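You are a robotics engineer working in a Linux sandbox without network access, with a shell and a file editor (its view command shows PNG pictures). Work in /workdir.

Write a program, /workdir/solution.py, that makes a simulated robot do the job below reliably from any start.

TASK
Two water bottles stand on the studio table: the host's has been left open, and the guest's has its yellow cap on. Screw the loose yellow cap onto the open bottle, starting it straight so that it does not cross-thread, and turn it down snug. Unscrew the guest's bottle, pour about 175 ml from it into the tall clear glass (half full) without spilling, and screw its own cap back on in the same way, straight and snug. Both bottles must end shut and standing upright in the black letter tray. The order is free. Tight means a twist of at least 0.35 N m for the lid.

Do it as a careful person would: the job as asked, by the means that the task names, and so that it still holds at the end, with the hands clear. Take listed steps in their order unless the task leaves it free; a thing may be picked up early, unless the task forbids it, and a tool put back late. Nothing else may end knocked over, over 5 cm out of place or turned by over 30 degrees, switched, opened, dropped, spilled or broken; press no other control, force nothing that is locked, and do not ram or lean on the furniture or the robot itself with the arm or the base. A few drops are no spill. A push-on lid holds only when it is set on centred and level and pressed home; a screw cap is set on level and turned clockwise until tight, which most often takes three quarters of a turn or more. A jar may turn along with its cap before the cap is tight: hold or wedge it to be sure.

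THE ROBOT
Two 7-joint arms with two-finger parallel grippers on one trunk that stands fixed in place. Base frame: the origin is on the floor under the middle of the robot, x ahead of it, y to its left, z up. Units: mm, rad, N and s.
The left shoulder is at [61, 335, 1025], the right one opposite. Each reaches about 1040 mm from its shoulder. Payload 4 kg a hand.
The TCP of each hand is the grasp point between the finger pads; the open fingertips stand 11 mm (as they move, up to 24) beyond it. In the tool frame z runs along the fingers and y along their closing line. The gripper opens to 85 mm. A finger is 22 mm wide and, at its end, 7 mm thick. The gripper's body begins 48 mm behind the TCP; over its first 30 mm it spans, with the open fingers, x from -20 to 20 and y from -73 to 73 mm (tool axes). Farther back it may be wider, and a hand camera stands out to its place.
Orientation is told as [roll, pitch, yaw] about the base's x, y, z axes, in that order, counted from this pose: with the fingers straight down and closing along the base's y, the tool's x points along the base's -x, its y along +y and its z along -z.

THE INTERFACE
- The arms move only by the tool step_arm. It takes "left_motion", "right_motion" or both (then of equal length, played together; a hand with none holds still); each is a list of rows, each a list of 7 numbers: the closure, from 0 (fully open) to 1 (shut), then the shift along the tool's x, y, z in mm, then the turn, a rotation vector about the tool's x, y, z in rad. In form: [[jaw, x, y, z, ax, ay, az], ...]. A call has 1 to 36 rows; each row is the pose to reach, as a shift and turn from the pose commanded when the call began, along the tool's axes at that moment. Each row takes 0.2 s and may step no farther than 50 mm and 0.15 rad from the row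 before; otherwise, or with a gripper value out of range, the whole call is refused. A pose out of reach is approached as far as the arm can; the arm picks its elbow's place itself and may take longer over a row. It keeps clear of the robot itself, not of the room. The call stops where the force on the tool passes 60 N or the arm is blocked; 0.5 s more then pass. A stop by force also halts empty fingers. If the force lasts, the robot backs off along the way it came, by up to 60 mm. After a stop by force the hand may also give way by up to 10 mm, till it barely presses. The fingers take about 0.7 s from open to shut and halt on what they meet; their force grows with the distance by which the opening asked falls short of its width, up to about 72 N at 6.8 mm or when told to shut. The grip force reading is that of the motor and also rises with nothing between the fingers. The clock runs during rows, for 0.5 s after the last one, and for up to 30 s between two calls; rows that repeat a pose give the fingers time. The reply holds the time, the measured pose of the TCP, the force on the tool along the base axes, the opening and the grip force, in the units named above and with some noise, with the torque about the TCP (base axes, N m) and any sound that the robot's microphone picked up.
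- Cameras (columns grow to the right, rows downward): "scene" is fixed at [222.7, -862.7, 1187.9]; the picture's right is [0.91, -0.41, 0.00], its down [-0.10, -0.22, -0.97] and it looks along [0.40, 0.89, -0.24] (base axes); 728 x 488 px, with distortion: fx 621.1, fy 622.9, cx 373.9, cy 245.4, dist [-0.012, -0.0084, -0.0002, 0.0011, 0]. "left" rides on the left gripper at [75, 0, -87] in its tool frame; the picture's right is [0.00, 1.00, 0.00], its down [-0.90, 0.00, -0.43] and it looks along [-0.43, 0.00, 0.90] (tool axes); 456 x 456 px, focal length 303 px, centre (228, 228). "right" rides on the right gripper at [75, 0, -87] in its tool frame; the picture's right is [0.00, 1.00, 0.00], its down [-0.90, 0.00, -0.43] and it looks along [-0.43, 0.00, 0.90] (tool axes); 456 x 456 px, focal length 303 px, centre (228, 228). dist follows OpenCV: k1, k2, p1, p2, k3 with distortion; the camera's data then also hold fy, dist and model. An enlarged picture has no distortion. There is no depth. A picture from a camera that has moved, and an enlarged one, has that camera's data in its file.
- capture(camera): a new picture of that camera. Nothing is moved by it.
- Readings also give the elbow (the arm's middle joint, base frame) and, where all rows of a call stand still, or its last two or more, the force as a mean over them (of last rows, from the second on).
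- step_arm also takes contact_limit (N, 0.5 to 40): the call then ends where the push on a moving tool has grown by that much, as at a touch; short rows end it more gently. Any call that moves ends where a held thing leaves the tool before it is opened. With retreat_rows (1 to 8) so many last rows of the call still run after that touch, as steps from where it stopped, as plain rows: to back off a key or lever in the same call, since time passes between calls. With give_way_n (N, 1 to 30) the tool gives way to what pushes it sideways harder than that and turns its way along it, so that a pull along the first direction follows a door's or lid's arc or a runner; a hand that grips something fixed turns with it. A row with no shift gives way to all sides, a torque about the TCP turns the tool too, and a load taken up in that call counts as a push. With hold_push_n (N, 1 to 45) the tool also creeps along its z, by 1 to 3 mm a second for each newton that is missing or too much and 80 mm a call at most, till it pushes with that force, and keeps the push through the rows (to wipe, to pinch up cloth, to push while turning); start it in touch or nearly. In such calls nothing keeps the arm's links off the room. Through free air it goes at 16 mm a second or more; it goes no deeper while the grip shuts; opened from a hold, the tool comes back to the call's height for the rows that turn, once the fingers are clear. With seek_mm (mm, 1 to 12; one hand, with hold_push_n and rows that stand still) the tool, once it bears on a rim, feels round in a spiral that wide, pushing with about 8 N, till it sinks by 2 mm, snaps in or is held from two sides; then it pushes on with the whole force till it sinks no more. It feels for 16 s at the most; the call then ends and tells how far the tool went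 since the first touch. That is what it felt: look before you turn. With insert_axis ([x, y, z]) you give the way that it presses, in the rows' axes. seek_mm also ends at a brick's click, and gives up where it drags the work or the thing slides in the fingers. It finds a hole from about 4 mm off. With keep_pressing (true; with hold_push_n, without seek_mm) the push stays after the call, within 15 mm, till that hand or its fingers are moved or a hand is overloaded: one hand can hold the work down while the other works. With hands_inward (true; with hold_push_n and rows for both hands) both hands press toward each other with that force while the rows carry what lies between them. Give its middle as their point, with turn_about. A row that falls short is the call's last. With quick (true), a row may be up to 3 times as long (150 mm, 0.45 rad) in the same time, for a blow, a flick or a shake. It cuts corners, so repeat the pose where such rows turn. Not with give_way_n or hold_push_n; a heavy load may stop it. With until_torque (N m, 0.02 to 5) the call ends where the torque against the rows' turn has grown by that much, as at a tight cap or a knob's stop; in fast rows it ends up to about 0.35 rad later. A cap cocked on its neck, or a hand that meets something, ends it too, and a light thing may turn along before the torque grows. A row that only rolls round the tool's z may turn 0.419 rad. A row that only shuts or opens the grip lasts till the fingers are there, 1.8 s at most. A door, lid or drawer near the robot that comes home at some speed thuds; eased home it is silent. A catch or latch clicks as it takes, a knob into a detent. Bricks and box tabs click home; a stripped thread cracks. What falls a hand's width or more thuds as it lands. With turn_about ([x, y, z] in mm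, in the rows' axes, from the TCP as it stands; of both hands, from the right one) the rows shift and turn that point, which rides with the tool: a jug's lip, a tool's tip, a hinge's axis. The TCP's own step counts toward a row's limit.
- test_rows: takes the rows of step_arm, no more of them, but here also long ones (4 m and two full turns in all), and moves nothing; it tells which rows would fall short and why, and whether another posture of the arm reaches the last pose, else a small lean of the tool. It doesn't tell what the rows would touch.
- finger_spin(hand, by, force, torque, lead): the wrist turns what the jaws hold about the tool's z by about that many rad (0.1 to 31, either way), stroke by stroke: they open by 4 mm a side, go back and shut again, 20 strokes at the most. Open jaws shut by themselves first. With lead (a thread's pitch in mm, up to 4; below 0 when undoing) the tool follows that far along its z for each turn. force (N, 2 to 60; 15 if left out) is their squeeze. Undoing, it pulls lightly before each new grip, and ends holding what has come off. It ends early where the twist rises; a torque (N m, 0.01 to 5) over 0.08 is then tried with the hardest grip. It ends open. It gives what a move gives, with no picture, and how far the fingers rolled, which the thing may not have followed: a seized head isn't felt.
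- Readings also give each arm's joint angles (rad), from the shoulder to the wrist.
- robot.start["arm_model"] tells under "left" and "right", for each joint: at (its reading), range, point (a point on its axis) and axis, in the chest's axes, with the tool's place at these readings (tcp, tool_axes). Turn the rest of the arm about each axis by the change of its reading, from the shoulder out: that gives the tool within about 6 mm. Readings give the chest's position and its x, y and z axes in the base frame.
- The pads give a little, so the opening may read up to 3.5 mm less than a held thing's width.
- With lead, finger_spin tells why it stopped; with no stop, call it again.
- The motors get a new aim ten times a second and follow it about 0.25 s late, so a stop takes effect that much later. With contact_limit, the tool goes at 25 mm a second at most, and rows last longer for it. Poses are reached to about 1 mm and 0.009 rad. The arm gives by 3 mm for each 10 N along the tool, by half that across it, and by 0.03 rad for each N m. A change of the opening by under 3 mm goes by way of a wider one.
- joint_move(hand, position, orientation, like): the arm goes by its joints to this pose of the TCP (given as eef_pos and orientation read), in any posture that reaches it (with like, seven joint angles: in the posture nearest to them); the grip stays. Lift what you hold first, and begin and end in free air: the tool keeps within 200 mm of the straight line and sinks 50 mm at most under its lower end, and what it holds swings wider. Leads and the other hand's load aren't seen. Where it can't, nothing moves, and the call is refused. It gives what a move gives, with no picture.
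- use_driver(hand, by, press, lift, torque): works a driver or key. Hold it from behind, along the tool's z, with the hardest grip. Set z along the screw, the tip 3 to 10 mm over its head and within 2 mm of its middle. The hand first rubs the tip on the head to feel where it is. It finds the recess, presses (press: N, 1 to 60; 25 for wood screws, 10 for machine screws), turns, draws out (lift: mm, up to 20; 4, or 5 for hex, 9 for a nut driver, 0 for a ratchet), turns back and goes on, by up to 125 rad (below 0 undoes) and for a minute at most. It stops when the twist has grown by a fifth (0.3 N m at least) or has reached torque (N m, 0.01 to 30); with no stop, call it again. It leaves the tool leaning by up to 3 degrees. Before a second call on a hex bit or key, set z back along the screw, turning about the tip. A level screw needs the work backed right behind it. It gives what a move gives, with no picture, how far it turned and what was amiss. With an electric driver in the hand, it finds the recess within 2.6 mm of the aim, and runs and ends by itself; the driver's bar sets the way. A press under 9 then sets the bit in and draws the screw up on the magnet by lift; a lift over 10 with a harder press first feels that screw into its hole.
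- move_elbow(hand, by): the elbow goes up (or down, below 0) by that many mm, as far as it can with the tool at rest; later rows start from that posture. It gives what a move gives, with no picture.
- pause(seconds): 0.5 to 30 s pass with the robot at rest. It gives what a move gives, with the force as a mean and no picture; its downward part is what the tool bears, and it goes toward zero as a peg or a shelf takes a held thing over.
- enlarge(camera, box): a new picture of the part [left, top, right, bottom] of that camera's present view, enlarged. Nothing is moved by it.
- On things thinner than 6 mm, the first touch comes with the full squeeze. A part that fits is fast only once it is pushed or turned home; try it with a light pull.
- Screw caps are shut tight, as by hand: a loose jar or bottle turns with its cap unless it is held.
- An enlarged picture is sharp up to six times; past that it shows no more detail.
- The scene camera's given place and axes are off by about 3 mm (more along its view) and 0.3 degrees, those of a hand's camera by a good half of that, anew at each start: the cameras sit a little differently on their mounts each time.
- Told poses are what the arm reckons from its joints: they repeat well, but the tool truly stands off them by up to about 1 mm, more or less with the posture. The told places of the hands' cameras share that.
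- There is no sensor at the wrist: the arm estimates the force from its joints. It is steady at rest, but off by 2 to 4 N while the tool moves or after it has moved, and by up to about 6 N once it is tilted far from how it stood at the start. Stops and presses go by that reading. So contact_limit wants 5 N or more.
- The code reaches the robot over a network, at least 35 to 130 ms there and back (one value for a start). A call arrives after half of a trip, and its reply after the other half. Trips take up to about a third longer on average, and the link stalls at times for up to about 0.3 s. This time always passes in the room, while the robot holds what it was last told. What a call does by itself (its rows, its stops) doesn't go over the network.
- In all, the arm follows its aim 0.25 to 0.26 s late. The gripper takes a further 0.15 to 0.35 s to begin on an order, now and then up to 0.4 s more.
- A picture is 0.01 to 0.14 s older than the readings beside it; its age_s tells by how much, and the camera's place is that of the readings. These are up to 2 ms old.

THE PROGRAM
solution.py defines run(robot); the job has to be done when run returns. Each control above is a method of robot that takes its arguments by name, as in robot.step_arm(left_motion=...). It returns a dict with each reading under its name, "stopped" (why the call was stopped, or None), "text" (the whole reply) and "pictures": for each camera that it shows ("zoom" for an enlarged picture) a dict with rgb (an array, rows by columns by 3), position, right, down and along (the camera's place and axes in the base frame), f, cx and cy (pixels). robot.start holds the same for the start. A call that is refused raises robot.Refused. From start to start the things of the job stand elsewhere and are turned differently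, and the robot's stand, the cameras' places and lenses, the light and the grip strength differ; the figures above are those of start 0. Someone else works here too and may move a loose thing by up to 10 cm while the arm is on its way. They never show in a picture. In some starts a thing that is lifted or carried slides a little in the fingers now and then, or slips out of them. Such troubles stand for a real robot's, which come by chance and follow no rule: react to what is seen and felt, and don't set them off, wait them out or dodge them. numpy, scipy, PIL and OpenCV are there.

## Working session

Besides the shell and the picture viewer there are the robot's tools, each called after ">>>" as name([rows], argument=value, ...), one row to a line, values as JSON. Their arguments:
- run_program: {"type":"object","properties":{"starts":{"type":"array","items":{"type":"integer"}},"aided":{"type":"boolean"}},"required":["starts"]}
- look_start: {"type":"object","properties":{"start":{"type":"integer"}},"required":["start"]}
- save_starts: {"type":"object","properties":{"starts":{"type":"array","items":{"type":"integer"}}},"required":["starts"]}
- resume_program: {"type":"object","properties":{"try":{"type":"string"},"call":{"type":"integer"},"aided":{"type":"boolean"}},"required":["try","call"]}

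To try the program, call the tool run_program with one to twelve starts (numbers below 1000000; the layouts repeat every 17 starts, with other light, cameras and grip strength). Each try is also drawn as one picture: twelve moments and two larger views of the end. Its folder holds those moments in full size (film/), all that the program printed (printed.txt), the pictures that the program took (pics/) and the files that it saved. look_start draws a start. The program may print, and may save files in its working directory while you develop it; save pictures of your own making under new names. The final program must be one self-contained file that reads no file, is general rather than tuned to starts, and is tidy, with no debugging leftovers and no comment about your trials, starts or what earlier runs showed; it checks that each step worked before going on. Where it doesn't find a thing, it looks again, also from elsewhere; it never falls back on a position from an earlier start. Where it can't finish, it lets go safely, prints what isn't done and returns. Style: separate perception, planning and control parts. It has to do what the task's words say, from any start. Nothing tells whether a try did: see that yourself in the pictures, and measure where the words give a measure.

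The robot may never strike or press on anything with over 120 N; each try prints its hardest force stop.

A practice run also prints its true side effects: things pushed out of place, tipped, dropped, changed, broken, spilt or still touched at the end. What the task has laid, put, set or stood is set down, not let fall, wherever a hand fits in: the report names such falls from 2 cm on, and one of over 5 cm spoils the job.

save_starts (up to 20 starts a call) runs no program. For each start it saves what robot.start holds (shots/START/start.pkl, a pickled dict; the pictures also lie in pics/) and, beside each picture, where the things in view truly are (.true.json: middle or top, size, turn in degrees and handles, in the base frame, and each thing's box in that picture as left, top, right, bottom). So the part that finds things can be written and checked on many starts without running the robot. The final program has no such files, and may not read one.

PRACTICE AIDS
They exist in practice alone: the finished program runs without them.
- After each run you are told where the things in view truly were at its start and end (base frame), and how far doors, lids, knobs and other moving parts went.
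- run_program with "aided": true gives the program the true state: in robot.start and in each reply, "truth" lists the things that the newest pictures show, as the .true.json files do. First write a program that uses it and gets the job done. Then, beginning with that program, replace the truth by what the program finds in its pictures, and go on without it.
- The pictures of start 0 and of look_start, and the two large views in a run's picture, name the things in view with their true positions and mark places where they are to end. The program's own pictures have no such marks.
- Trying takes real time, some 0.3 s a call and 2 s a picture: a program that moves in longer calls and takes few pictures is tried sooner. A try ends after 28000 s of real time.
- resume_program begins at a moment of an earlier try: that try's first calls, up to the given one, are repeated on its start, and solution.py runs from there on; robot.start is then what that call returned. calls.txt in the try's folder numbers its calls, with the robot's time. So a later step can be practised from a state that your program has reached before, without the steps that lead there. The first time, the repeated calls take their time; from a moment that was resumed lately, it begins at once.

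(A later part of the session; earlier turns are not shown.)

```bash
cd /workdir; sed -n 1,520p solution.py
```

```text
"""Cap the host's bottle, pour the guest half a glass and leave both bottles shut in the tray.

The left hand holds, carries and pours; the right hand works the caps and watches the glass.
Lengths are in mm and angles in rad, in the robot's base frame unless a name says otherwise.
"""
from dataclasses import dataclass
from functools import cached_property
from itertools import product

import cv2
import numpy as np
from scipy.ndimage import gaussian_filter, gaussian_filter1d, maximum_filter
from scipy.optimize import least_squares
from scipy.spatial.transform import Rotation

deg = np.radians
UP = np.array([0.0, 0.0, 1.0])

# Sizes of the things; heights count from a thing's foot.
TABLE = 750.0
TRAY_FLOOR = TABLE + 4.0
TRAY_HALF = np.array([127.5, 172.5])
TRAY_WALL = 65.0
BOTTLE_RADIUS = 32.0
MOUTH_HEIGHT = 213.0
MOUTH_RADIUS = 11.0
CAP_SEAT = 203.0
CAP_RADIUS = 15.65
CAP_HEIGHT = 13.0
GLASS_RADIUS = 31.5
GLASS_BORE = 29.3
GLASS_HEIGHT = 150.0
GLASS_FLOOR = 13.0

# Outlines of the yellow parts, as (radius, height) circles.
CAP = ((CAP_RADIUS, 0.0), (CAP_RADIUS, 10.5), (14.3, CAP_HEIGHT))
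OPEN_NECK = ((15.8, 197.3), (15.8, 201.5))
SHUT_NECK = OPEN_NECK + tuple((r, CAP_SEAT + z) for r, z in CAP)
THREAD = ((14.6, 202.5), (14.6, MOUTH_HEIGHT + 0.5))


class Trouble(Exception):
    """A step did not work and could not be put right."""


def heading(yaw):
    return np.array([np.cos(yaw), np.sin(yaw), 0.0])


def turn(axis, angle):
    return Rotation.from_rotvec(np.asarray(axis, float) * angle).as_matrix()


def at_height(point, z):
    return np.array([point[0], point[1], z], float)


def gap(a, b):
    """Horizontal distance between two points."""
    return float(np.hypot(a[0] - b[0], a[1] - b[1]))


def circle(count):
    angles = np.linspace(0, 2 * np.pi, count, endpoint=False)
    return np.column_stack([np.cos(angles), np.sin(angles), np.zeros(count)])


# ---------------------------------------------------------------- perception

class View:
    """One picture of a hand camera, with its geometry."""

    def __init__(self, picture, eye=None, axes=None):
        self.rgb = np.asarray(picture["rgb"], np.float32)
        self.eye = np.asarray(picture["position"], float) if eye is None else eye
        told = np.array([picture[k] for k in ("right", "down", "along")], float)
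        self.axes = told if axes is None else axes
        self.f = float(picture["f"])
        self.centre = np.array([picture["cx"], picture["cy"]], float) - 0.5
        self.size = np.array(self.rgb.shape[1::-1])

    def project(self, points):
        local = (points - self.eye) @ self.axes.T
        return self.centre + self.f * local[..., :2] / np.maximum(local[..., 2:], 1e-3)

    def scale(self, point):
        """Pixels to the mm at a point."""
        return self.f / max((point - self.eye) @ self.axes[2], 1e-3)

    def on_level(self, pixel, z):
        """Where a pixel's ray meets the level z, or None."""
        ray = np.append((pixel - self.centre) / self.f, 1.0) @ self.axes
        reach = (z - self.eye[2]) / ray[2]
        return self.eye + reach * ray if reach > 0 else None

    def shows(self, pixels, margin=1):
        return np.all((pixels >= margin) & (pixels <= self.size - 1 - margin), axis=-1)

    @staticmethod
    def sample(image, pixels):
        grid = pixels.reshape(-1, pixels.shape[-2], 2).astype(np.float32)
        values = cv2.remap(image, grid, None, cv2.INTER_LINEAR, borderMode=cv2.BORDER_REPLICATE)
        return values.reshape(pixels.shape[:-1] + image.shape[2:])

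    @cached_property
    def balanced(self):
        """The picture with its colour cast taken out."""
        pixels = self.rgb[::3, ::3].reshape(-1, 3)
        top, low = pixels.max(1), pixels.min(1)
        plain = pixels[(top < 235) & (low > 25) & (low > 0.6 * top)]
        if len(plain) < 100:
            return self.rgb
        return self.rgb / np.median(plain / plain.mean(1, keepdims=True), axis=0)

    @cached_property
    def yellow(self):
        red, green, blue = cv2.split(cv2.GaussianBlur(self.balanced, (0, 0), 0.7))
        return np.minimum(red, green) - blue

    @cached_property
    def yellow_mask(self):
        red, green, _ = cv2.split(self.balanced)
        return ((self.yellow > 14 + 0.07 * np.maximum(red, green))
                & (red > 0.78 * green) & (green > 0.62 * red))

    @cached_property
    def tone(self):
        """Log brightness: its contrasts do not depend on the exposure."""
        return np.log(self.rgb.mean(2) + 20)


def shape_points(shape, foot, axes=np.eye(3)):
    rim = circle(96)
    return foot + np.vstack([r * rim + z * UP for r, z in shape]) @ axes.T


def shape_middle(shape):
    return (shape[0][1] + shape[-1][1]) / 2


def hull_of(pixels):
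    return cv2.convexHull(pixels.astype(np.float32))


def shared_area(hull, other):
    return cv2.intersectConvexConvex(hull, other)[0]


def outline(pixels, count=120):
    """Points round the hull of some pixels, denser in its bends, and their outward normals."""
    hull = hull_of(pixels)[:, 0].astype(float)
    sides = np.roll(hull, -1, 0) - hull
    lengths = np.linalg.norm(sides, axis=1)
    tangents = sides / lengths[:, None]
    weights = lengths * np.where(lengths > 0.03 * lengths.sum(), 2, 1)
    ends = np.cumsum(weights)
    along = (np.arange(count) + 0.5) / count * ends[-1]
    index = np.searchsorted(ends, along)
    points = hull[index] + sides[index] * (1 + (along - ends[index]) / weights[index])[:, None]
    normals = tangents[index, ::-1] * [1, -1]
    return points, normals * np.sign(np.sum(normals * (points - hull.mean(0)), 1))[:, None]


def visible_outline(view, shape, foot, axes):
    """A shape's outline without what lies behind the clear neck of an open bottle."""
    points, normals = outline(view.project(shape_points(shape, foot, axes)))
    if shape is not OPEN_NECK:
        return points, normals
    neck = hull_of(view.project(shape_points(THREAD, foot, axes)))
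    free = [cv2.pointPolygonTest(neck, tuple(point), False) < 0 for point in points]
    return points[free], normals[free]


def rough_shifts(view, shape, foot, axes, reach):
    """For each of some zooms, the shift that lays a shape's outline best on the yellow."""
    centre = foot + shape_middle(shape) * axes[:, 2]
    scale = view.scale(centre)
    points, normals = visible_outline(view, shape, foot, axes)
    down, across = np.gradient(cv2.GaussianBlur(view.yellow, (0, 0), max(1.0, 0.45 * scale)))
    slopes = np.dstack([across, down])
    steps = np.arange(-reach, reach + 0.1, 0.7) * scale
    shifts = np.stack(np.meshgrid(steps, steps), -1).reshape(-1, 1, 2)
    middle = view.project(centre)
    for zoom in (0.9, 0.95, 1.0, 1.05, 1.1):
        pixels = middle + zoom * (points - middle) + shifts
        fall = -np.sum(view.sample(slopes, pixels) * normals, -1) * view.shows(pixels)
        shift = shifts[np.tanh(fall * scale / 60).mean(1).argmax(), 0]
        moved = view.eye + (centre + shift @ view.axes[:2] / scale - view.eye) / zoom
        yield np.linalg.solve(axes, moved - centre)


def yellow_edges(view, points, normals, reach):
    """Where the yellow ends along each normal: the pixels, and which of them are clear edges."""
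    steps = np.arange(-reach - 3, reach + 3.25, 0.5)
    lines = points[:, None] + steps[:, None] * normals[:, None]
    fall = -gaussian_filter1d(view.sample(view.yellow, lines), 2.0, axis=1, order=1) * 2
    best = fall[:, 6:-6].argmax(1) + 6
    before, peak, after = (fall[np.arange(len(best)), best + k] for k in (-1, 0, 1))
    bend = np.minimum(before - 2 * peak + after, -1e-6)
    offset = steps[best] + 0.5 * np.clip(0.5 * (before - after) / bend, -1, 1)
    edges = points + offset[:, None] * normals
    return edges, (peak > 4) & (peak >= np.maximum(before, after)) & view.shows(edges, 2)


def refine_fit(view, shape, foot, axes, shift, leeway):
    """Fit a shifted shape to the edges next to it; returns a merit, the foot and its support."""
    def placed(state):
        return foot + axes @ state[:3]

    def misfit(state):
        pixels = view.project(shape_points(shape, placed(state), axes))
        return ((pixels @ normals.T).max(0) - np.sum(edges * normals, 1)) / scale + state[3]

    def residuals(step):
        errors = misfit(state + step)
        softened = errors / np.hypot(1, errors / reach * 2) / max(0.15, 0.8 / scale)
        return np.append(softened, (state + step) / loose)

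    scale = view.scale(foot + shape_middle(shape) * axes[:, 2])
    state = np.append(shift, 0.0)   # the shift, and how much the edges make the shape look smaller
    loose = np.append(leeway, 0.04 + 0.2 / scale)
    for reach in (1.6, 1.0, 0.7):
        points, normals = visible_outline(view, shape, placed(state), axes)
        edges, clear = yellow_edges(view, points, normals, max(2.0, reach * scale))
        if clear.sum() < 20:
            return 0.0, foot, 0.0
        edges, normals = edges[clear], normals[clear]
        state = state + least_squares(residuals, np.zeros(4), x_scale=[2, 2, 2, 0.1], max_nfev=15).x
    errors = np.abs(misfit(state)) / max(0.4, 1.5 / scale)
    share = (abs(state[3]) < 0.5) / max(view.shows(points, 2).sum(), 35)
    merit = share * np.exp(-2 * errors ** 2).sum() - 0.004 * np.sum((state / loose) ** 2)
    return merit, placed(state), share * np.sum(errors < 1)


def yellow_fits(view, shape, foot, axes, leeway):
    return [refine_fit(view, shape, foot, axes, shift, leeway)
            for shift in rough_shifts(view, shape, foot, axes, 14)]


def best_of(fits):
    return max(fits, key=lambda fit: fit[0])[1:]


def fit_yellow(view, shape, foot, axes=np.eye(3), leeway=(50, 50, 2)):
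    """Fit a shape's outline to the yellow near `foot`; `leeway` is the doubt along its axes.

    Returns the fitted foot and its support: the share of the outline that lies on edges.
    """
    return best_of(yellow_fits(view, shape, foot, axes, leeway))


def fit_held(view, shape, foot, axes):
    """The foot of a held thing that may have slid from `foot`, or None if it is not seen."""
    free = 1.0 if shape is OPEN_NECK else 0.66  # the share of its outline that no pad darkens
    leeway = (50, 50, 12)
    fits = [refine_fit(view, shape, foot, axes, np.zeros(3), leeway)]
    _, near, near_support = fits[0]
    for drop in (0, 8, -6, 20, 40):
        fits += yellow_fits(view, shape, foot - drop * axes[:, 2], axes, leeway)
        seen, support = best_of(fits)
        if support > 0.8 * free and np.linalg.norm(seen - foot) < 2:
            break
    if shape is OPEN_NECK and near_support > max(support - 0.1, 0.62):
        return near     # a glint on the ring can pass for a slide, so a tie counts as none
    return seen if support > 0.62 * free else None


def looks_hollow(view, top):
    """Whether a flat cap with its upper face at `top` shows a bright rim with shade inside."""
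    away = np.arctan2(*(top - view.eye)[1::-1])
    arc = np.array([heading(away + angle) for angle in np.linspace(-1.3, 1.3, 40)])
    rim, inside = (np.median(view.sample(view.tone, view.project(top + r * arc)))
                   for r in (14.0, 11.8))
    return rim - inside > 0.14


def fit_fallen_cap(view, place, least_support):
    """The spot under a cap that lies in any way near `place`, and its axis; or None."""
    foot, support = fit_yellow(view, CAP, place)
    top = foot + CAP_HEIGHT * UP
    fits = [(support, foot, -UP if looks_hollow(view, top) else UP)]
    for yaw in deg(np.arange(0, 180, 10)) if support < 0.8 else ():
        axes = np.column_stack([UP, heading(yaw - np.pi / 2), heading(yaw)])
        offset = axes @ [CAP_RADIUS, 0, -CAP_HEIGHT / 2]
        foot, support = fit_yellow(view, CAP, place + offset, axes, (2, 50, 50))
        fits.append((support, foot - offset, heading(yaw)))
    support, foot, axis = max(fits, key=lambda fit: fit[0])
    return (foot, axis) if support > least_support and abs(foot[2] - place[2]) < 10 else None


def yellow_candidates(view, shape, bottles):
    """Feet of the yellow patches that look like the shape and are no neck of `bottles`."""
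    mask = cv2.morphologyEx(view.yellow_mask.astype(np.uint8), cv2.MORPH_CLOSE, np.ones((3, 3)))
    necks = [hull_of(view.project(shape_points(SHUT_NECK, foot))) for foot in bottles]
    found = []
    for contour in cv2.findContours(mask, cv2.RETR_EXTERNAL, cv2.CHAIN_APPROX_NONE)[0]:
        patch, hull = contour[:, 0].astype(float), hull_of(contour)
        middle = view.on_level((patch.min(0) + patch.max(0)) / 2, TABLE + shape_middle(shape))
        if len(patch) < 14 or middle is None or any(shared_area(neck, hull) > 0 for neck in necks):
            continue
        foot = at_height(middle, TABLE)
        model = hull_of(view.project(shape_points(shape, foot)))
        shared = shared_area(model, hull)
        overlap = shared / max(cv2.contourArea(model) + cv2.contourArea(hull) - shared, 1.0)
        if overlap > 0.35:
            found.append((overlap, foot))
    return [foot for _, foot in sorted(found, key=lambda item: -item[0])]


def yellow_on_top(view, foot):
    """Whether a bottle's mouth is covered by yellow."""
    top = view.project(foot + MOUTH_HEIGHT * UP + np.vstack([r * circle(12) for r in (2, 5, 8)]))
    return view.sample(view.yellow_mask.astype(np.float32), top).mean() > 0.8


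class Ground:
    """A grid over a part of the table, on which pictures are laid out at chosen heights."""

    def __init__(self, low, high, pitch):
        self.pitch = pitch
        ticks = (np.arange(a, b, pitch) for a, b in zip(low, high))
        self.points = np.stack(np.meshgrid(*ticks), -1)

    def lines(self, view, z):
        """The direction of the edges at the level z (doubled angle, complex), and what is seen."""
        pixels = view.project(np.dstack([self.points, np.full(self.points.shape[:2], z)]))
        seen = view.shows(pixels, 2)
        grain = max(0.6, 0.6 / (view.scale(at_height(self.points.mean((0, 1)), z)) * self.pitch))
        flat = cv2.GaussianBlur(view.sample(view.tone, pixels), (0, 0), min(grain, 1.0))
        down, across = np.gradient(flat)
        slope = (across + 1j * down) ** 2
        power = cv2.GaussianBlur(np.abs(slope), (0, 0), 1.2)
        floor = 2 * np.median(power[seen]) if seen.any() else 1.0
        parts = [cv2.GaussianBlur(part, (0, 0), 1.2) * seen / (power + floor + 1e-9)
                 for part in (slope.real, slope.imag)]
        return parts[0] + 1j * parts[1], seen

    def match(self, lines, seen, points, normals):
        """For each place: how well edges run along a figure set there, and how much of it shows."""
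        cells = np.round(points[:, :2] / self.pitch).astype(int)
        half = np.abs(cells).max()
        kernels = np.zeros((3, 2 * half + 1, 2 * half + 1), np.float32)
        doubled = (normals[:, 0] + 1j * normals[:, 1]) ** 2
        for kernel, weights in zip(kernels, (doubled.real, doubled.imag, np.ones(len(cells)))):
            np.add.at(kernel, (cells[:, 1] + half, cells[:, 0] + half), weights / len(cells))
        real, imag, share = (cv2.filter2D(image.astype(np.float32), -1, kernel, borderType=0)
                             for image, kernel in zip((lines.real, lines.imag, seen), kernels))
        return real + imag, share

    def peaks(self, score, count, apart):
        tops = np.argwhere(score == maximum_filter(score, int(apart / self.pitch) * 2 + 1))
        tops = sorted(map(tuple, tops), key=lambda cell: -score[cell])[:count]
        return [(float(score[cell]), at_height(self.points[cell], TABLE)) for cell in tops]


def glass_candidates(views, low, high, pitch):
    """Scores and places at which a glass's rim and floor are both drawn, best first."""
    ground = Ground(np.subtract(low, 40), np.add(high, 40), pitch)
    ring = circle(240)
    scores = []
    for radius, height in ((GLASS_RADIUS - 0.8, GLASS_HEIGHT), (GLASS_BORE - 1.0, GLASS_FLOOR)):
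        layers = (ground.lines(view, TABLE + height) for view in views)
        total, share = np.sum([ground.match(*layer, radius * ring, ring) for layer in layers], 0)
        scores.append(np.maximum(total, 0) / np.maximum(share, min(len(views), 2)))
    rim, floor = scores
    return ground.peaks(np.sqrt(rim * maximum_filter(floor, 5)), 30, 25)


def locate_glass(view, near, reach):
    """How well an enlarged view shows the glass within `reach` of `near`, and its foot there."""
    return glass_candidates([view], near[:2] - reach, near[:2] + reach, 0.8)[0]


def level_lines(patch):
    """How clearly a level edge runs through each point of a patch whose rows are heights."""
    slopes = (gaussian_filter(patch, (1.5, 2.5, 0), order) for order in ((1, 0, 0), (0, 1, 0)))
    rise, run = (gaussian_filter((slope ** 2).sum(2), (1.5, 1)) for slope in slopes)
    return np.maximum(rise - 4 * run, 0) / (rise + 4 * run + 3 * np.median(rise) + 1e-6)


def water_level(before, view, glass, expected):
    """The height near `expected` at which a new line runs round the glass's bore, or None."""
    heights = np.arange(GLASS_FLOOR - 5, GLASS_HEIGHT - 30, 0.5)
    away, score = np.arctan2(*(glass - view.eye)[1::-1]), 1.0
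    for side in (away, away + np.pi):
        arc = np.array([heading(side + angle) for angle in np.linspace(-1.1, 1.1, 130)])
        pixels = view.project(glass + GLASS_BORE * arc + heights[:, None, None] * UP)
        new, old = (level_lines(np.log(seen.sample(seen.rgb, pixels) + 20))
                    for seen in (view, before))
        score = score * np.sqrt(gaussian_filter1d(np.maximum(new - old, 0).mean(1), 1.5))
    best = np.argmax(score / (1 + ((heights - expected) / 10) ** 2))
    level = float(heights[best])
    return level if score[best] > 0.1 and abs(level - expected) < 22 else None


@dataclass
class Tray:
    """The letter tray; its open end lies toward its own -y."""
    centre: np.ndarray
    yaw: float

    def place(self, x, y, z=TRAY_FLOOR):
        return at_height(self.centre + turn(UP, self.yaw) @ [x, y, 0.0], z)

    def local(self, points):
        return ((points - self.centre) @ turn(UP, self.yaw))[..., :2]

    def contains(self, point, margin=0.0):
        return bool(np.all(np.abs(self.local(point)) < TRAY_HALF - margin))

    def walls(self):
        """Points along all that stands at full height, the stubs at the open end included."""
        stubs = [[side * (TRAY_HALF[0] - inset), -TRAY_HALF[1], 0.0]
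                 for side in (-1, 1) for inset in (12, 24, 36)]
        points = np.vstack([tray_figure(0.0, False)[0][::4], stubs])
        return self.centre + points @ turn(UP, self.yaw).T

    def border(self):
        """Points along all that a fingertip can meet: the walls and the open end's low lip."""
        return self.centre + tray_figure(self.yaw, True)[0][::2]


def tray_figure(yaw, closed):
    """Points and normals of the tray's three walls and, if `closed`, of its front edge."""
    sides = [(1, 0), (-1, 0), (0, 1)] + [(0, -1)] * closed
    points, normals = [], []
    for side in np.array(sides):
        along = side[::-1] * TRAY_HALF
        for step in np.linspace(-1, 1, int(np.abs(along).sum())):
            points.append([*(side * (TRAY_HALF - 1.5) + step * along), 0.0])
            normals.append([*side, 0.0])
    frame = turn(UP, yaw).T
    return np.array(points) @ frame, np.array(normals) @ frame


def locate_tray(views, low, high, yaws):
    """The tray pose whose wall tops and floor are drawn best, or None if none is drawn well."""
    ground = Ground(low, high, 2.5)
    layers = []
    for height, closed in ((TABLE + TRAY_WALL, False), (TRAY_FLOOR, True)):
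        lines, seen = np.sum([ground.lines(view, height) for view in views], axis=0)
        layers.append((lines / np.maximum(seen.real, 1), seen.real > 0, closed))
    best = (0.42, None)
    for yaw in yaws:
        score = sum(ground.match(lines, seen, *tray_figure(yaw, closed))[0]
                    for lines, seen, closed in layers) / 2
        cell = np.unravel_index(score.argmax(), score.shape)
        if score[cell] > best[0]:
            best = (float(score[cell]), Tray(at_height(ground.points[cell], TABLE), yaw))
    return best[1]


CAMERA_PLACE = np.array([75.0, 0.0, -87.0])
CAMERA_DIP = deg(25.5)
CAMERA_AXES = np.array([[0, 1, 0], [-1, 0, 0], [0, 0, 1]]) @ turn([0, 1, 0], CAMERA_DIP)


class Eye:
    """The camera of one hand; `place` is where it sits in the tool's axes."""

    def __init__(self, robot, hand):
        self.robot, self.hand = robot, hand
        self.place = CAMERA_PLACE.copy()
        self.model = self.wide()

    @property
    def position(self):
        return self.hand.position + self.hand.frame @ self.place

    def wide(self):
        return View(self.robot.capture(camera=self.hand.side)["pictures"][self.hand.side])

    def enlarged(self, point, span):
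        """An enlarged picture, `span` mm wide, round a point in the tool's axes, if in sight."""
        local = CAMERA_AXES @ (point - self.place)
        size, f = self.model.size, self.model.f
        pixel = self.model.centre + f * local[:2] / max(local[2], 1e-3)
        if local[2] < 20 or not self.model.shows(pixel, 0):
            return None
        half = int(np.clip(span / 2 * f / local[2], size.min() / 12, size.min() / 2))
        corner = np.clip(pixel.astype(int) - half, 0, size - 2 * half)
        box = [int(v) for v in (*corner, *(corner + 2 * half))]
        return self.robot.enlarge(camera=self.hand.side, box=box)["pictures"]["zoom"]

    def close(self, point, span):
        """An enlarged view round a point, or None; it is placed by the hand's own readings."""
        hand = self.hand
        hand.settle()
        picture = self.enlarged(hand.frame.T @ (point - hand.position), span)
        return picture and View(picture, self.position)

    def close_in_hand(self, point, span):
        """The same for a point in the tool's axes, as a view in those axes."""
        picture = self.enlarged(point, span)
        return picture and View(picture, self.place, CAMERA_AXES)

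    def measure(self, shape, foot, check_top=False):
        """The exact foot of an upright yellow part that stands at about `foot`, or None.

        With `check_top`, a bottle must also be capped just when the shape is.
        """
        view = self.close(foot + shape_middle(shape) * UP, 64)
        if view is None:
            return None
        seen, support = fit_yellow(view, shape, foot)
        if support < 0.6 or abs(seen[2] - foot[2]) > (20 if shape is OPEN_NECK else 10):
            return None
        if check_top and shape is not CAP and yellow_on_top(view, seen) != (shape is SHUT_NECK):
            return None
        return seen

    def sees_cap_on(self, foot):
        """Whether the mouth of the bottle that stands at `foot` is seen to be covered."""
        view = self.close(foot + MOUTH_HEIGHT * UP, 64)
        return view is not None and yellow_on_top(view, foot)

    def measure_fallen_cap(self, place, least_support):
        """The exact spot under a cap that lies at about `place`, and its axis; or None."""
        view = self.close(place + CAP_HEIGHT / 2 * UP, 64)
        return view and fit_fallen_cap(view, place, least_support)
```

```bash
cd /workdir; sed -n 520,1050p solution.py
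```

```text
        return view and fit_fallen_cap(view, place, least_support)

    def close_on_glass(self, foot):
        return self.close(foot + GLASS_HEIGHT / 2 * UP, 190)

    def glass_feet(self, places, reach, least_score):
        """Exact feet of what looks like the glass within `reach` of any of `places`, best first."""
        views = ((self.close_on_glass(place), place) for place in places)
        fits = [locate_glass(view, place, reach) for view, place in views if view]
        fits.sort(key=lambda fit: -fit[0])
        return [foot for score, foot in fits if score > least_score]


# ---------------------------------------------------------------- planning

SHOULDERS = {"left": np.array([61.0, 335.0, 1025.0]), "right": np.array([61.0, -335.0, 1025.0])}
UPPER_ARM, FOREARM, HAND_LENGTH = 420.8, 314.3, 309.5
JOINT_LIMITS = np.array([3.05, 2.2, 3.05, 2.53, 3.05, 2.04, 3.05])

SAFE_HEIGHT = 1100.0
BODY_GRIP = 115.0       # TCP over the bottle's foot when the body is held
CAP_GRIP = 26.0         # TCP over the cap's lower edge when the cap is held
HOVER = 70.0            # how far above a grip from the top the hand looks
STAND_OFF = 75.0        # how far behind a grip from the side the hand looks
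HOLD_PITCH = deg(12)
FINGERTIP = 24.0        # how far the nearly shut fingers reach beyond the TCP
LOW_CARRY = TABLE + 35
HIGH_CARRY = TABLE + TRAY_WALL + 22
POUR_CARRY = TABLE + GLASS_HEIGHT + 25
READY_TILT = deg(55)    # no water runs yet
MOST_TILT = deg(86)
ML_PER_MM = np.pi * GLASS_BORE ** 2 / 1000
POUR_LEVEL = GLASS_FLOOR + 175 / ML_PER_MM
# The tilt of a full bottle in degrees, and the level in the glass at which it stops running.
POUR_CURVE = np.array([(68, 13), (74, 25), (77, 35), (80, 51), (82, 64), (84, 81), (86, 100)])


def side_frame(yaw, pitch):
    """Tool axes with the fingers toward `yaw` and `pitch` below level, the camera on top."""
    along = np.cos(pitch) * heading(yaw) - np.sin(pitch) * UP
    across = heading(yaw - np.pi / 2)
    return np.column_stack([np.cross(across, along), across, along])


def top_frame(yaw):
    return side_frame(yaw, np.pi / 2)


def upright(yaw):
    """Axes of an upright thing that share their y with a hand that heads toward `yaw`."""
    return turn(UP, yaw + np.pi)


def bearing(start, end):
    return float(np.arctan2(end[1] - start[1], end[0] - start[0]))


def wrap(angle):
    return (angle + np.pi) % (2 * np.pi) - np.pi


def posture(side, position, frame):
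    """Joint angles that reach a pose with the elbow up."""
    arm = position - HAND_LENGTH * frame[:, 2] - SHOULDERS[side]
    swing = np.arctan2(arm[1], arm[0])
    bend = np.arccos(np.clip((arm @ arm - UPPER_ARM ** 2 - FOREARM ** 2)
                             / (2 * UPPER_ARM * FOREARM), -1, 1))
    lift = (np.arctan2(np.hypot(*arm[:2]), arm[2])
            - np.arctan2(FOREARM * np.sin(bend), UPPER_ARM + FOREARM * np.cos(bend)))
    wrist = (turn(UP, swing) @ turn([0, 1, 0], lift + bend)).T @ frame @ np.diag([-1, -1, 1])
    twist, flex = np.arctan2(wrist[1, 2], wrist[0, 2]), np.arccos(np.clip(wrist[2, 2], -1, 1))
    roll = np.arctan2(wrist[2, 1], -wrist[2, 0])
    if abs(twist) > np.pi / 2 or (side == "left" and frame[2, 2] > -0.4):
        twist, flex, roll = wrap(twist + np.pi), -flex, wrap(roll + np.pi)
    sign = 1 if side == "left" else -1
    return np.array([-sign * swing, lift, 0, bend, sign * twist, flex, sign * roll])


def slack(side, poses):
    """The least room that any joint has left in any of the poses."""
    angles = np.array([posture(side, *pose) for pose in poses])
    return min((JOINT_LIMITS - np.abs(angles)).min(), angles[:, 3].min() - 0.2)


def room(points, radii, obstacles):
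    """The least horizontal distance between some discs and the bottles or glass at `obstacles`."""
    if not len(obstacles):
        return np.inf
    apart = np.linalg.norm(np.asarray(points)[:, None, :2] - np.array(obstacles)[:, :2], axis=2)
    return float((apart.min(1) - radii).min()) - BOTTLE_RADIUS


def hand_room(grip, yaw, obstacles, stand_off=0.0):
    """Room round the left hand, wrist and forearm when they hold a bottle from the side."""
    back = np.arange(0, HAND_LENGTH + stand_off, 20)
    hand = grip - back[:, None] * heading(yaw)
    inward = heading(bearing(hand[-1], SHOULDERS["left"]))
    forearm = hand[-1] + np.array([[40], [80], [120]]) * inward
    radii = np.append(np.where(back < 100 + stand_off, 72, 52), [50, 45, 35])
    return room(np.vstack([hand, forearm]), radii, obstacles)


def strain(joint_slack, free_room):
    """What a plan costs for coming near the joints' limits or other things; inf if it cannot go."""
    if joint_slack < 0.02 or free_room < 8:
        return np.inf
    return 4 * max(0, 1 - joint_slack / 0.3) ** 2 + 4 * max(0, 1 - free_room / 70) ** 2


def cheapest(options, what):
    cost, choice = min(options, key=lambda option: option[0], default=(np.inf, None))
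    if cost == np.inf:
        raise Trouble(f"no way to {what}")
    return choice


def hold_poses(foot, yaw):
    """The left hand's poses above, before and round a bottle's body."""
    grip, frame = foot + BODY_GRIP * UP, side_frame(yaw, HOLD_PITCH)
    before = grip - STAND_OFF * heading(yaw) + 25 * UP
    return (at_height(before, SAFE_HEIGHT), frame), (before, frame), (grip, frame)


def hold_options(foot, obstacles):
    for yaw in deg(np.arange(-90, -19, 5)):
        poses = hold_poses(foot, yaw)
        level = (at_height(poses[1][0], 960), poses[1][1])
        cost = strain(slack("left", (*poses, level)), hand_room(foot, yaw, obstacles, STAND_OFF))
        yield cost + 0.3 * abs(yaw - bearing(SHOULDERS["left"], foot)), yaw


def plan_hold(foot, obstacles):
    """The heading from which the left hand best holds a bottle."""
    return cheapest(hold_options(foot, obstacles), "hold the bottle")


def top_slack(side, foot, heights):
    frame = top_frame(bearing(SHOULDERS[side], foot))
    return slack(side, [(at_height(foot, z), frame) for z in heights])


def overhead(side, point, frame):
    """A pose at the safe height over a point; the hand leans outward if its reach asks for that."""
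    axis = heading(bearing(SHOULDERS[side], point) - np.pi / 2)
    poses = [(at_height(point, SAFE_HEIGHT), turn(axis, lean) @ frame)
             for lean in deg([0, 10, 20, 30])]
    return next((pose for pose in poses if slack(side, [pose]) > 0.02), poses[0])


def plan_spot(tray, wish, obstacles, lying):
    """A place in the tray, near `wish`, where both hands can work on a bottle; and the heading."""
    options = []
    for x, y in product(range(-50, 51, 25), range(-100, 101, 25)):
        foot = tray.place(x, y)
        cost = strain(top_slack("right", foot, (980, SAFE_HEIGHT)),
                      room([foot], 75, obstacles + lying))
        if cost < np.inf:
            hold, yaw = min(hold_options(foot, obstacles))
            options.append((cost + hold + gap((x, y), wish) / 60, (foot, yaw)))
    return cheapest(options, "work on the bottle in the tray")


def trace(corners, step):
    """Evenly spaced points along a line with corners."""
    corners = np.array(corners, float)
    ends = np.append(0, np.cumsum(np.linalg.norm(np.diff(corners, axis=0), axis=1)))
    along = np.linspace(0, ends[-1], int(ends[-1] / step) + 2)
    return np.column_stack([np.interp(along, ends, column) for column in corners.T])


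def plan_route(start, goal, yaws, tray, obstacles, from_side):
    """Corners of the way of a bottle's foot: as low as it can be, and on the robot's side."""
    far = max(start[0], goal[0]) + 10
    vias = product(np.arange(far, tray.centre[0] - 180, -30),
                   np.arange(min(start[1], goal[1]) - 30, max(start[1], goal[1]) + 60, 30))
    walls, options = tray.walls(), []
    for via in [[], *([at_height(point, TABLE)] for point in vias)]:
        corners = [at_height(point, TABLE) for point in (start, *via, goal)]
        points = trace(corners, 15)
        free, joints = room(points, BOTTLE_RADIUS, obstacles), 1.0
        if from_side:
            stages = list(zip(points, np.linspace(*yaws, len(points))))[::4]
            free = min(free, *(hand_room(point, yaw, obstacles) for point, yaw in stages))
            joints = slack("left", [hold_poses(at_height(point, HIGH_CARRY), yaw)[2]
                                    for point, yaw in stages])
        low = room(points, 0, walls) > 22
        length = sum(gap(a, b) for a, b in zip(corners, corners[1:]))
        options.append((strain(joints, free) + length / 100 + 2 * (not low),
                        [at_height(point, LOW_CARRY if low else HIGH_CARRY) for point in corners]))
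    return cheapest(options, "carry the bottle")


def cap_pick_options(side, foot, tray, obstacles):
    ahead = bearing(SHOULDERS[side], foot)
    body = np.array([[0, 0, 0], [75, 0, 0], [-30, 0, 0], [0, 40, 0], [0, -40, 0]])
    fingers = np.array([[0, y, 0] for y in (-36, -18, 0, 18, 36)])
    for yaw in ahead + deg(np.arange(-150, 151, 15)):
        frame = turn(UP, yaw).T
        free = min(room(foot + body @ frame, np.array([46, 32, 32, 25, 25]), obstacles),
                   room(foot + fingers @ frame, 12 - BOTTLE_RADIUS, tray.border()))
        yield strain(np.inf, free + 6) + 0.2 * abs(yaw - ahead), yaw


def plan_cap_pick(side, foot, tray, obstacles):
    """The heading at which a hand has most room round a cap that lies at `foot`."""
    return cheapest(cap_pick_options(side, foot, tray, obstacles), "reach the cap")


def plan_handover(tray, obstacles):
    """A place in the tray where the left hand can lay a cap for the right; and its heading."""
    options = []
    for x, y in product(range(-75, 76, 25), range(-125, 126, 25)):
        place = tray.place(x, y)
        joints = min(top_slack(side, place, [SAFE_HEIGHT]) for side in SHOULDERS)
        cost, yaw = min(cap_pick_options("left", place, tray, obstacles))
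        options.append((cost + strain(joints, np.inf), (place, yaw)))
    return cheapest(options, "pass the cap to the right hand")


def plan_topple(foot, axis, tray, obstacles):
    """The way in which shut fingers push a cap over that stands on its edge."""
    def free(point):
        return min(room([point], 40, obstacles), room([point], 8 - BOTTLE_RADIUS, tray.border()))

    options = [(strain(np.inf, free(foot - 26 * way)), way) for way in (axis, -axis)]
    return cheapest(options, "topple the cap")


def quarter_turn(centre, yaw, ends_flat):
    """Poses that roll a cap by a quarter turn round its `centre`, fingertips clear of the table."""
    held = np.array([-6.5 if ends_flat else 5.5, 0.0, FINGERTIP - 2.5])
    frames = [side_frame(yaw, pitch) for pitch in deg(np.linspace(125, 35, 16))]
    return [(centre - frame @ held, frame) for frame in frames]


def plan_turn_over(near, tray, obstacles):
    """The place and heading at which the right hand has most room to turn a cap over."""
    options = []
    for x, y, yaw in product((0, 25, 50), (0, -25, -50), deg(np.arange(70, 121, 10))):
        place = near + [x, y, 0]
        low = place + np.array([[-80], [0], [60], [120]]) * heading(yaw)
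        free = min(room(low, 50, obstacles), room(low, 25 - BOTTLE_RADIUS, tray.walls()))
        cost = strain(slack("right", quarter_turn(place, yaw, True)), free)
        options.append((cost + gap(place, near) / 50, (place, yaw)))
    return cheapest(options, "turn the cap over")


def pour_pose(load, glass, yaw, tilt):
    """The hand's pose that tilts its bottle over the glass with the lip as low as is safe."""
    forward = heading(yaw + np.pi / 2)
    profile = trace([(MOUTH_RADIUS, MOUTH_HEIGHT), (14, 211), (17, 196), (14, 188),
                     (BOTTLE_RADIUS, 128), (BOTTLE_RADIUS, 0)], 2)
    out, up = (profile - profile[0]).T
    angle = max(tilt, READY_TILT)
    ahead = 3 + out * np.cos(angle) + up * np.sin(angle)
    drop = out * np.sin(angle) - up * np.cos(angle)
    near_rim = np.minimum(ahead + GLASS_RADIUS + 7, 0) * 4
    lip_z = max((drop + near_rim).max() + TABLE + GLASS_HEIGHT + 9, drop.max() + HIGH_CARRY - 5)
    lip = load.foot + load.axes @ [0, -MOUTH_RADIUS, MOUTH_HEIGHT]

    def frame(angle):
        return turn(heading(yaw), -angle) @ upright(yaw) @ load.axes.T

    position = at_height(glass + 3 * forward, lip_z) - frame(angle) @ lip
    early = max(0.0, 1 - tilt / READY_TILT)
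    position[2] += early * (POUR_CARRY - (frame(0) @ load.foot)[2] - position[2])
    return position, frame(tilt)


def flight_options(start, goal, obstacles):
    """Ways between two (foot, heading) stages for a bottle that is held high from the side."""
    for share, turned, out in product((0.5, 0.0, 1.0), (0.5, 0.0, 1.0), (0, 30, 60)):
        via = (start[0] + share * (goal[0] - start[0]) + [out, 0, 0],
               start[1] + turned * (goal[1] - start[1]))
        stages = [(a[0] + k * (b[0] - a[0]), a[1] + k * (b[1] - a[1]))
                  for a, b in ((start, via), (via, goal)) for k in (0.2, 0.4, 0.6, 0.8, 1.0)]
        joints = slack("left", [hold_poses(*stage)[2] for stage in stages[:-1]])
        free = room([foot for foot, _ in stages], BOTTLE_RADIUS, obstacles)
        yield strain(joints, free) + out / 60 + abs(share - turned), (via, goal)


def plan_flight(start, goal, obstacles):
    return cheapest(flight_options(start, goal, obstacles), "carry the bottle across")


def plan_pour(load, glass, start, obstacles):
    """The stages that bring a bottle beside the glass; the last has the heading for the pour."""
    options = []
    for yaw in deg(np.arange(-115, -24, 5)):
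        poses = [pour_pose(load, glass, yaw, tilt) for tilt in np.linspace(0, MOST_TILT, 7)]
        position, frame = poses[0]
        body = glass - np.array([[60], [120], [180]]) * heading(yaw + np.pi / 2)
        free = min(room(body, BOTTLE_RADIUS, obstacles), hand_room(position, yaw, obstacles))
        cost = strain(slack("left", poses), free) + abs(yaw - deg(-65))
        if cost < np.inf:
            ways = flight_options(start, (position + frame @ load.foot, yaw), obstacles)
            options += [(cost + way, stages) for way, stages in ways]
    return cheapest(options, "pour")


def tilt_for(level):
    return deg(np.interp(level, *POUR_CURVE.T[::-1]))


def level_at(tilt):
    return np.interp(np.degrees(tilt), *POUR_CURVE.T)


def aim(position, target, above_axis=0.0):
    """A pose from which the hand's camera shows a target, that angle above its picture's middle."""
    yaw, pitch = bearing(position, target), 0.0
    for _ in range(3):
        eye = position + side_frame(yaw, pitch) @ CAMERA_PLACE
        pitch = np.arctan2(eye[2] - target[2], gap(eye, target)) - CAMERA_DIP + above_axis
    return position, side_frame(yaw, pitch)


def glass_look_poses(glass):
    """Where the left hand looks at the glass at a slant, and where it looks down into it."""
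    rim, over = glass + GLASS_HEIGHT * UP, at_height(glass, SAFE_HEIGHT + 20)
    slanted = [aim(over - 230 * heading(yaw), rim, deg(18)) for yaw in deg([0, 30, -30, 60, -60])]
    return (max(slanted, key=lambda pose: min(slack("left", [pose]), 0.3)),
            aim(over - 70 * heading(0), rim))


def glass_watch_pose(glass, spot, tray):
    """Where the right hand watches the glass, past the cap that it holds and clear of the left."""
    x = min(glass[0] + 60, tray.centre[0] + 70)
    return aim(np.array([x, spot[1] - 210, SAFE_HEIGHT]), glass + GLASS_HEIGHT / 2 * UP, deg(14))


def lookouts(side):
    """Poses from which a hand's camera sees its half of the table; the later ones are spares."""
    sign = 1 if side == "left" else -1
    places = [(370, 130, -10, 55), (370, 420, 0, 55), (330, 280, 0, 45), (400, 620, 5, 55),
              (480, 400, 0, 65), (480, 130, -10, 65)]
    return [(np.array([x, sign * y, 1190.0]), side_frame(sign * deg(yaw), deg(pitch)))
            for x, y, yaw, pitch in places]


def rest_pose(side, tray):
    """A pose out of the other hand's way; the right hand has the tray in view from there."""
    if side == "left":
        return np.array([330.0, 520.0, 1230.0]), side_frame(0, deg(55))
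    return aim(np.array([320.0, -300.0, 1290.0]), tray.centre, deg(17))


# ---------------------------------------------------------------- control

OPEN, ROUND_BODY, ROUND_CAP, LOOSE_ON_CAP, SHUT = 0.0, 0.1, 0.42, 0.53, 0.97
ON_BODY, ON_CAP, HARD_ON_CAP = 0.39, 0.71, 0.73
BODY_WIDTHS, CAP_WIDTHS = (54.5, 66.0), (28.5, 33.0)
LEAST_GRIP = 8.0        # N: with less, nothing is held
BETWEEN_PADS = np.array([1, 0, 1])     # the tool's axes along which a held thing can slide
MOST_LEAN = deg(10)
REFERENCE = np.diag([-1.0, 1.0, -1.0])


@dataclass(eq=False)
class Thing:
    """A cap or a bottle, known by its yellow part, and where it last stood."""
    name: str
    shape: tuple
    foot: np.ndarray = None
    lost: bool = False          # it may have fallen since it was last gripped
    axis: np.ndarray = None     # how it lies, if it is a cap that has fallen


@dataclass
class Load:
    """How a held thing sits in the hand, in the tool's axes."""
    thing: Thing
    by_body: bool
    yaw: float                  # the hand's heading when it gripped
    foot: np.ndarray
    axes: np.ndarray
    misfit: np.ndarray = 0.0    # how far its yellow part looks off when it is in its place
    slid: np.ndarray = 0.0
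    lean: float = 0.0

    @property
    def shape(self):
        return OPEN_NECK if self.by_body else self.thing.shape

    def has_slid(self, distance):
        return np.linalg.norm(self.slid) > distance

    def follow(self, shift):
        """Take in a shift of the yellow part: a body slides lengthwise and swings in the grip."""
        self.slid = self.slid + shift
        if not self.by_body:
            self.foot = self.foot + shift
            return
        across, _, along = shift @ self.axes
        lever = shape_middle(OPEN_NECK) - BODY_GRIP
        lean = np.clip(self.lean + across / lever, -MOST_LEAN, MOST_LEAN)
        swing = turn(self.axes[:, 1], lean - self.lean)
        self.foot = swing @ (self.foot + along * self.axes[:, 2])
        self.axes, self.lean = swing @ self.axes, lean


def ease(rows):
    """Shares of a way that starts and ends slowly and is nowhere faster than one of `rows` rows."""
    count = int(rows * np.pi / 2) + 1
    return (1 - np.cos(np.pi * np.arange(1, count + 1) / count)) / 2


class Hand:
    """One arm with its gripper and camera."""

    def __init__(self, robot, side, readings):
        self.robot, self.side, self.readings = robot, side, readings
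        self.jaw = OPEN
        self.load = None
        self.at_rest = False
        self.eye = Eye(robot, self)

    def read(self, name):
        return np.array(self.readings[f"{self.side}_{name}"], float)

    @property
    def position(self):
        return self.read("eef_pos")

    @property
    def frame(self):
        return Rotation.from_euler("xyz", self.read("orientation")).as_matrix() @ REFERENCE

    @property
    def yaw(self):
        return wrap(bearing((0, 0), self.frame[:, 1]) + np.pi / 2)

    @property
    def sideways(self):
        return self.frame[2, 2] > -0.5

    # Moving

    def call(self, control, **arguments):
        """Use a control of the robot; returns why it stopped early, or None."""
        reply = getattr(self.robot, control)(**arguments)
        self.readings.update(reply)
        self.at_rest = control == "pause"
        if self.load and self.read("grip_force") < LEAST_GRIP:
            self.confirm_loss()
        return reply["stopped"]

    def confirm_loss(self):
        """Read a slack grip once more before the held thing is given up."""
        self.readings.update(self.robot.pause(seconds=0.5))
        if self.read("grip_force") < LEAST_GRIP:
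            thing = self.load.thing
            thing.foot, thing.lost, self.load = at_height(self.load_foot, TABLE), True, None
            raise Trouble(f"the {thing.name} slipped out of the {self.side} hand")

    def pause(self, seconds):
        self.call("pause", seconds=seconds)

    def settle(self):
        if not self.at_rest:
            self.pause(0.5)

    def play(self, poses, **options):
        """Pass through poses, one to a row; returns why the hand stopped early, or None."""
        position, frame = self.position, self.frame
        for first in range(0, len(poses), 36):
            rows, spin = [], np.zeros(3)
            for target, axes in poses[first:first + 36]:
                short = Rotation.from_matrix(frame.T @ axes).as_rotvec()
                long = short - 2 * np.pi * short / max(np.linalg.norm(short), 1e-9)
                spin = min(short, long, key=lambda way: np.linalg.norm(way - spin))
                rows.append([self.jaw, *(frame.T @ (target - position)).tolist(), *spin.tolist()])
            stopped = self.call("step_arm", **{f"{self.side}_motion": rows}, **options)
            if stopped:
                return stopped
            position, frame = target, axes
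        return None

    def check_arrival(self, position, stopped):
        if stopped or np.linalg.norm(self.position - position) > 8:
            raise Trouble(f"the {self.side} hand did not get through: {stopped or 'out of reach'}")

    def follow(self, poses):
        """Pass through poses, which has to bring the hand to the last one."""
        self.check_arrival(poses[-1][0], self.play(poses))

    def line(self, position, frame, step, eased=True):
        """Poses on the straight way to a pose."""
        start, axes = self.position, self.frame
        spin = Rotation.from_matrix(axes.T @ frame).as_rotvec()
        rows = max(np.linalg.norm(position - start) / step, np.linalg.norm(spin) / 0.14)
        shares = ease(rows) if eased else np.linspace(0, 1, int(rows) + 2)[1:]
        return [(start + share * (position - start), axes @ turn(spin, share)) for share in shares]

    def go(self, position, frame=None):
        frame = self.frame if frame is None else frame
        self.follow(self.line(position, frame, 25 if self.load else 45))

    def go_exactly(self, position, frame):
        for _ in range(3):
            self.go(position, frame)
            if gap(self.position, position) < 0.4:
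                return

    def try_swing(self, position, frame):
        angles = Rotation.from_matrix(frame @ REFERENCE).as_euler("xyz")
        try:
            stopped = self.call("joint_move", hand=self.side, position=position.tolist(),
                                orientation=angles.tolist(),
                                like=posture(self.side, position, frame).tolist())
        except self.robot.Refused:
            return False
        self.check_arrival(position, stopped)
        return True

    def swing(self, position, frame):
        """Go to a pose high above the table, if possible by the joints and with the elbow up."""
        if self.try_swing(position, frame):
            return
        between = at_height((self.position + position) / 2, SAFE_HEIGHT + 40)
        plain = side_frame(bearing(SHOULDERS[self.side], between), deg(75))
        if not (self.try_swing(between, plain) and self.try_swing(position, frame)):
            self.go(position, frame)

    def feel(self, position, frame=None, step=1.5, limit=6):
        """Move gently toward a pose; returns whether the hand met something on the way."""
        frame = self.frame if frame is None else frame
        return bool(self.play(self.line(position, frame, step, eased=False), contact_limit=limit))

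    def creep(self, position, frame):
        """Move to a pose beside or round a thing, where nothing should be met."""
```

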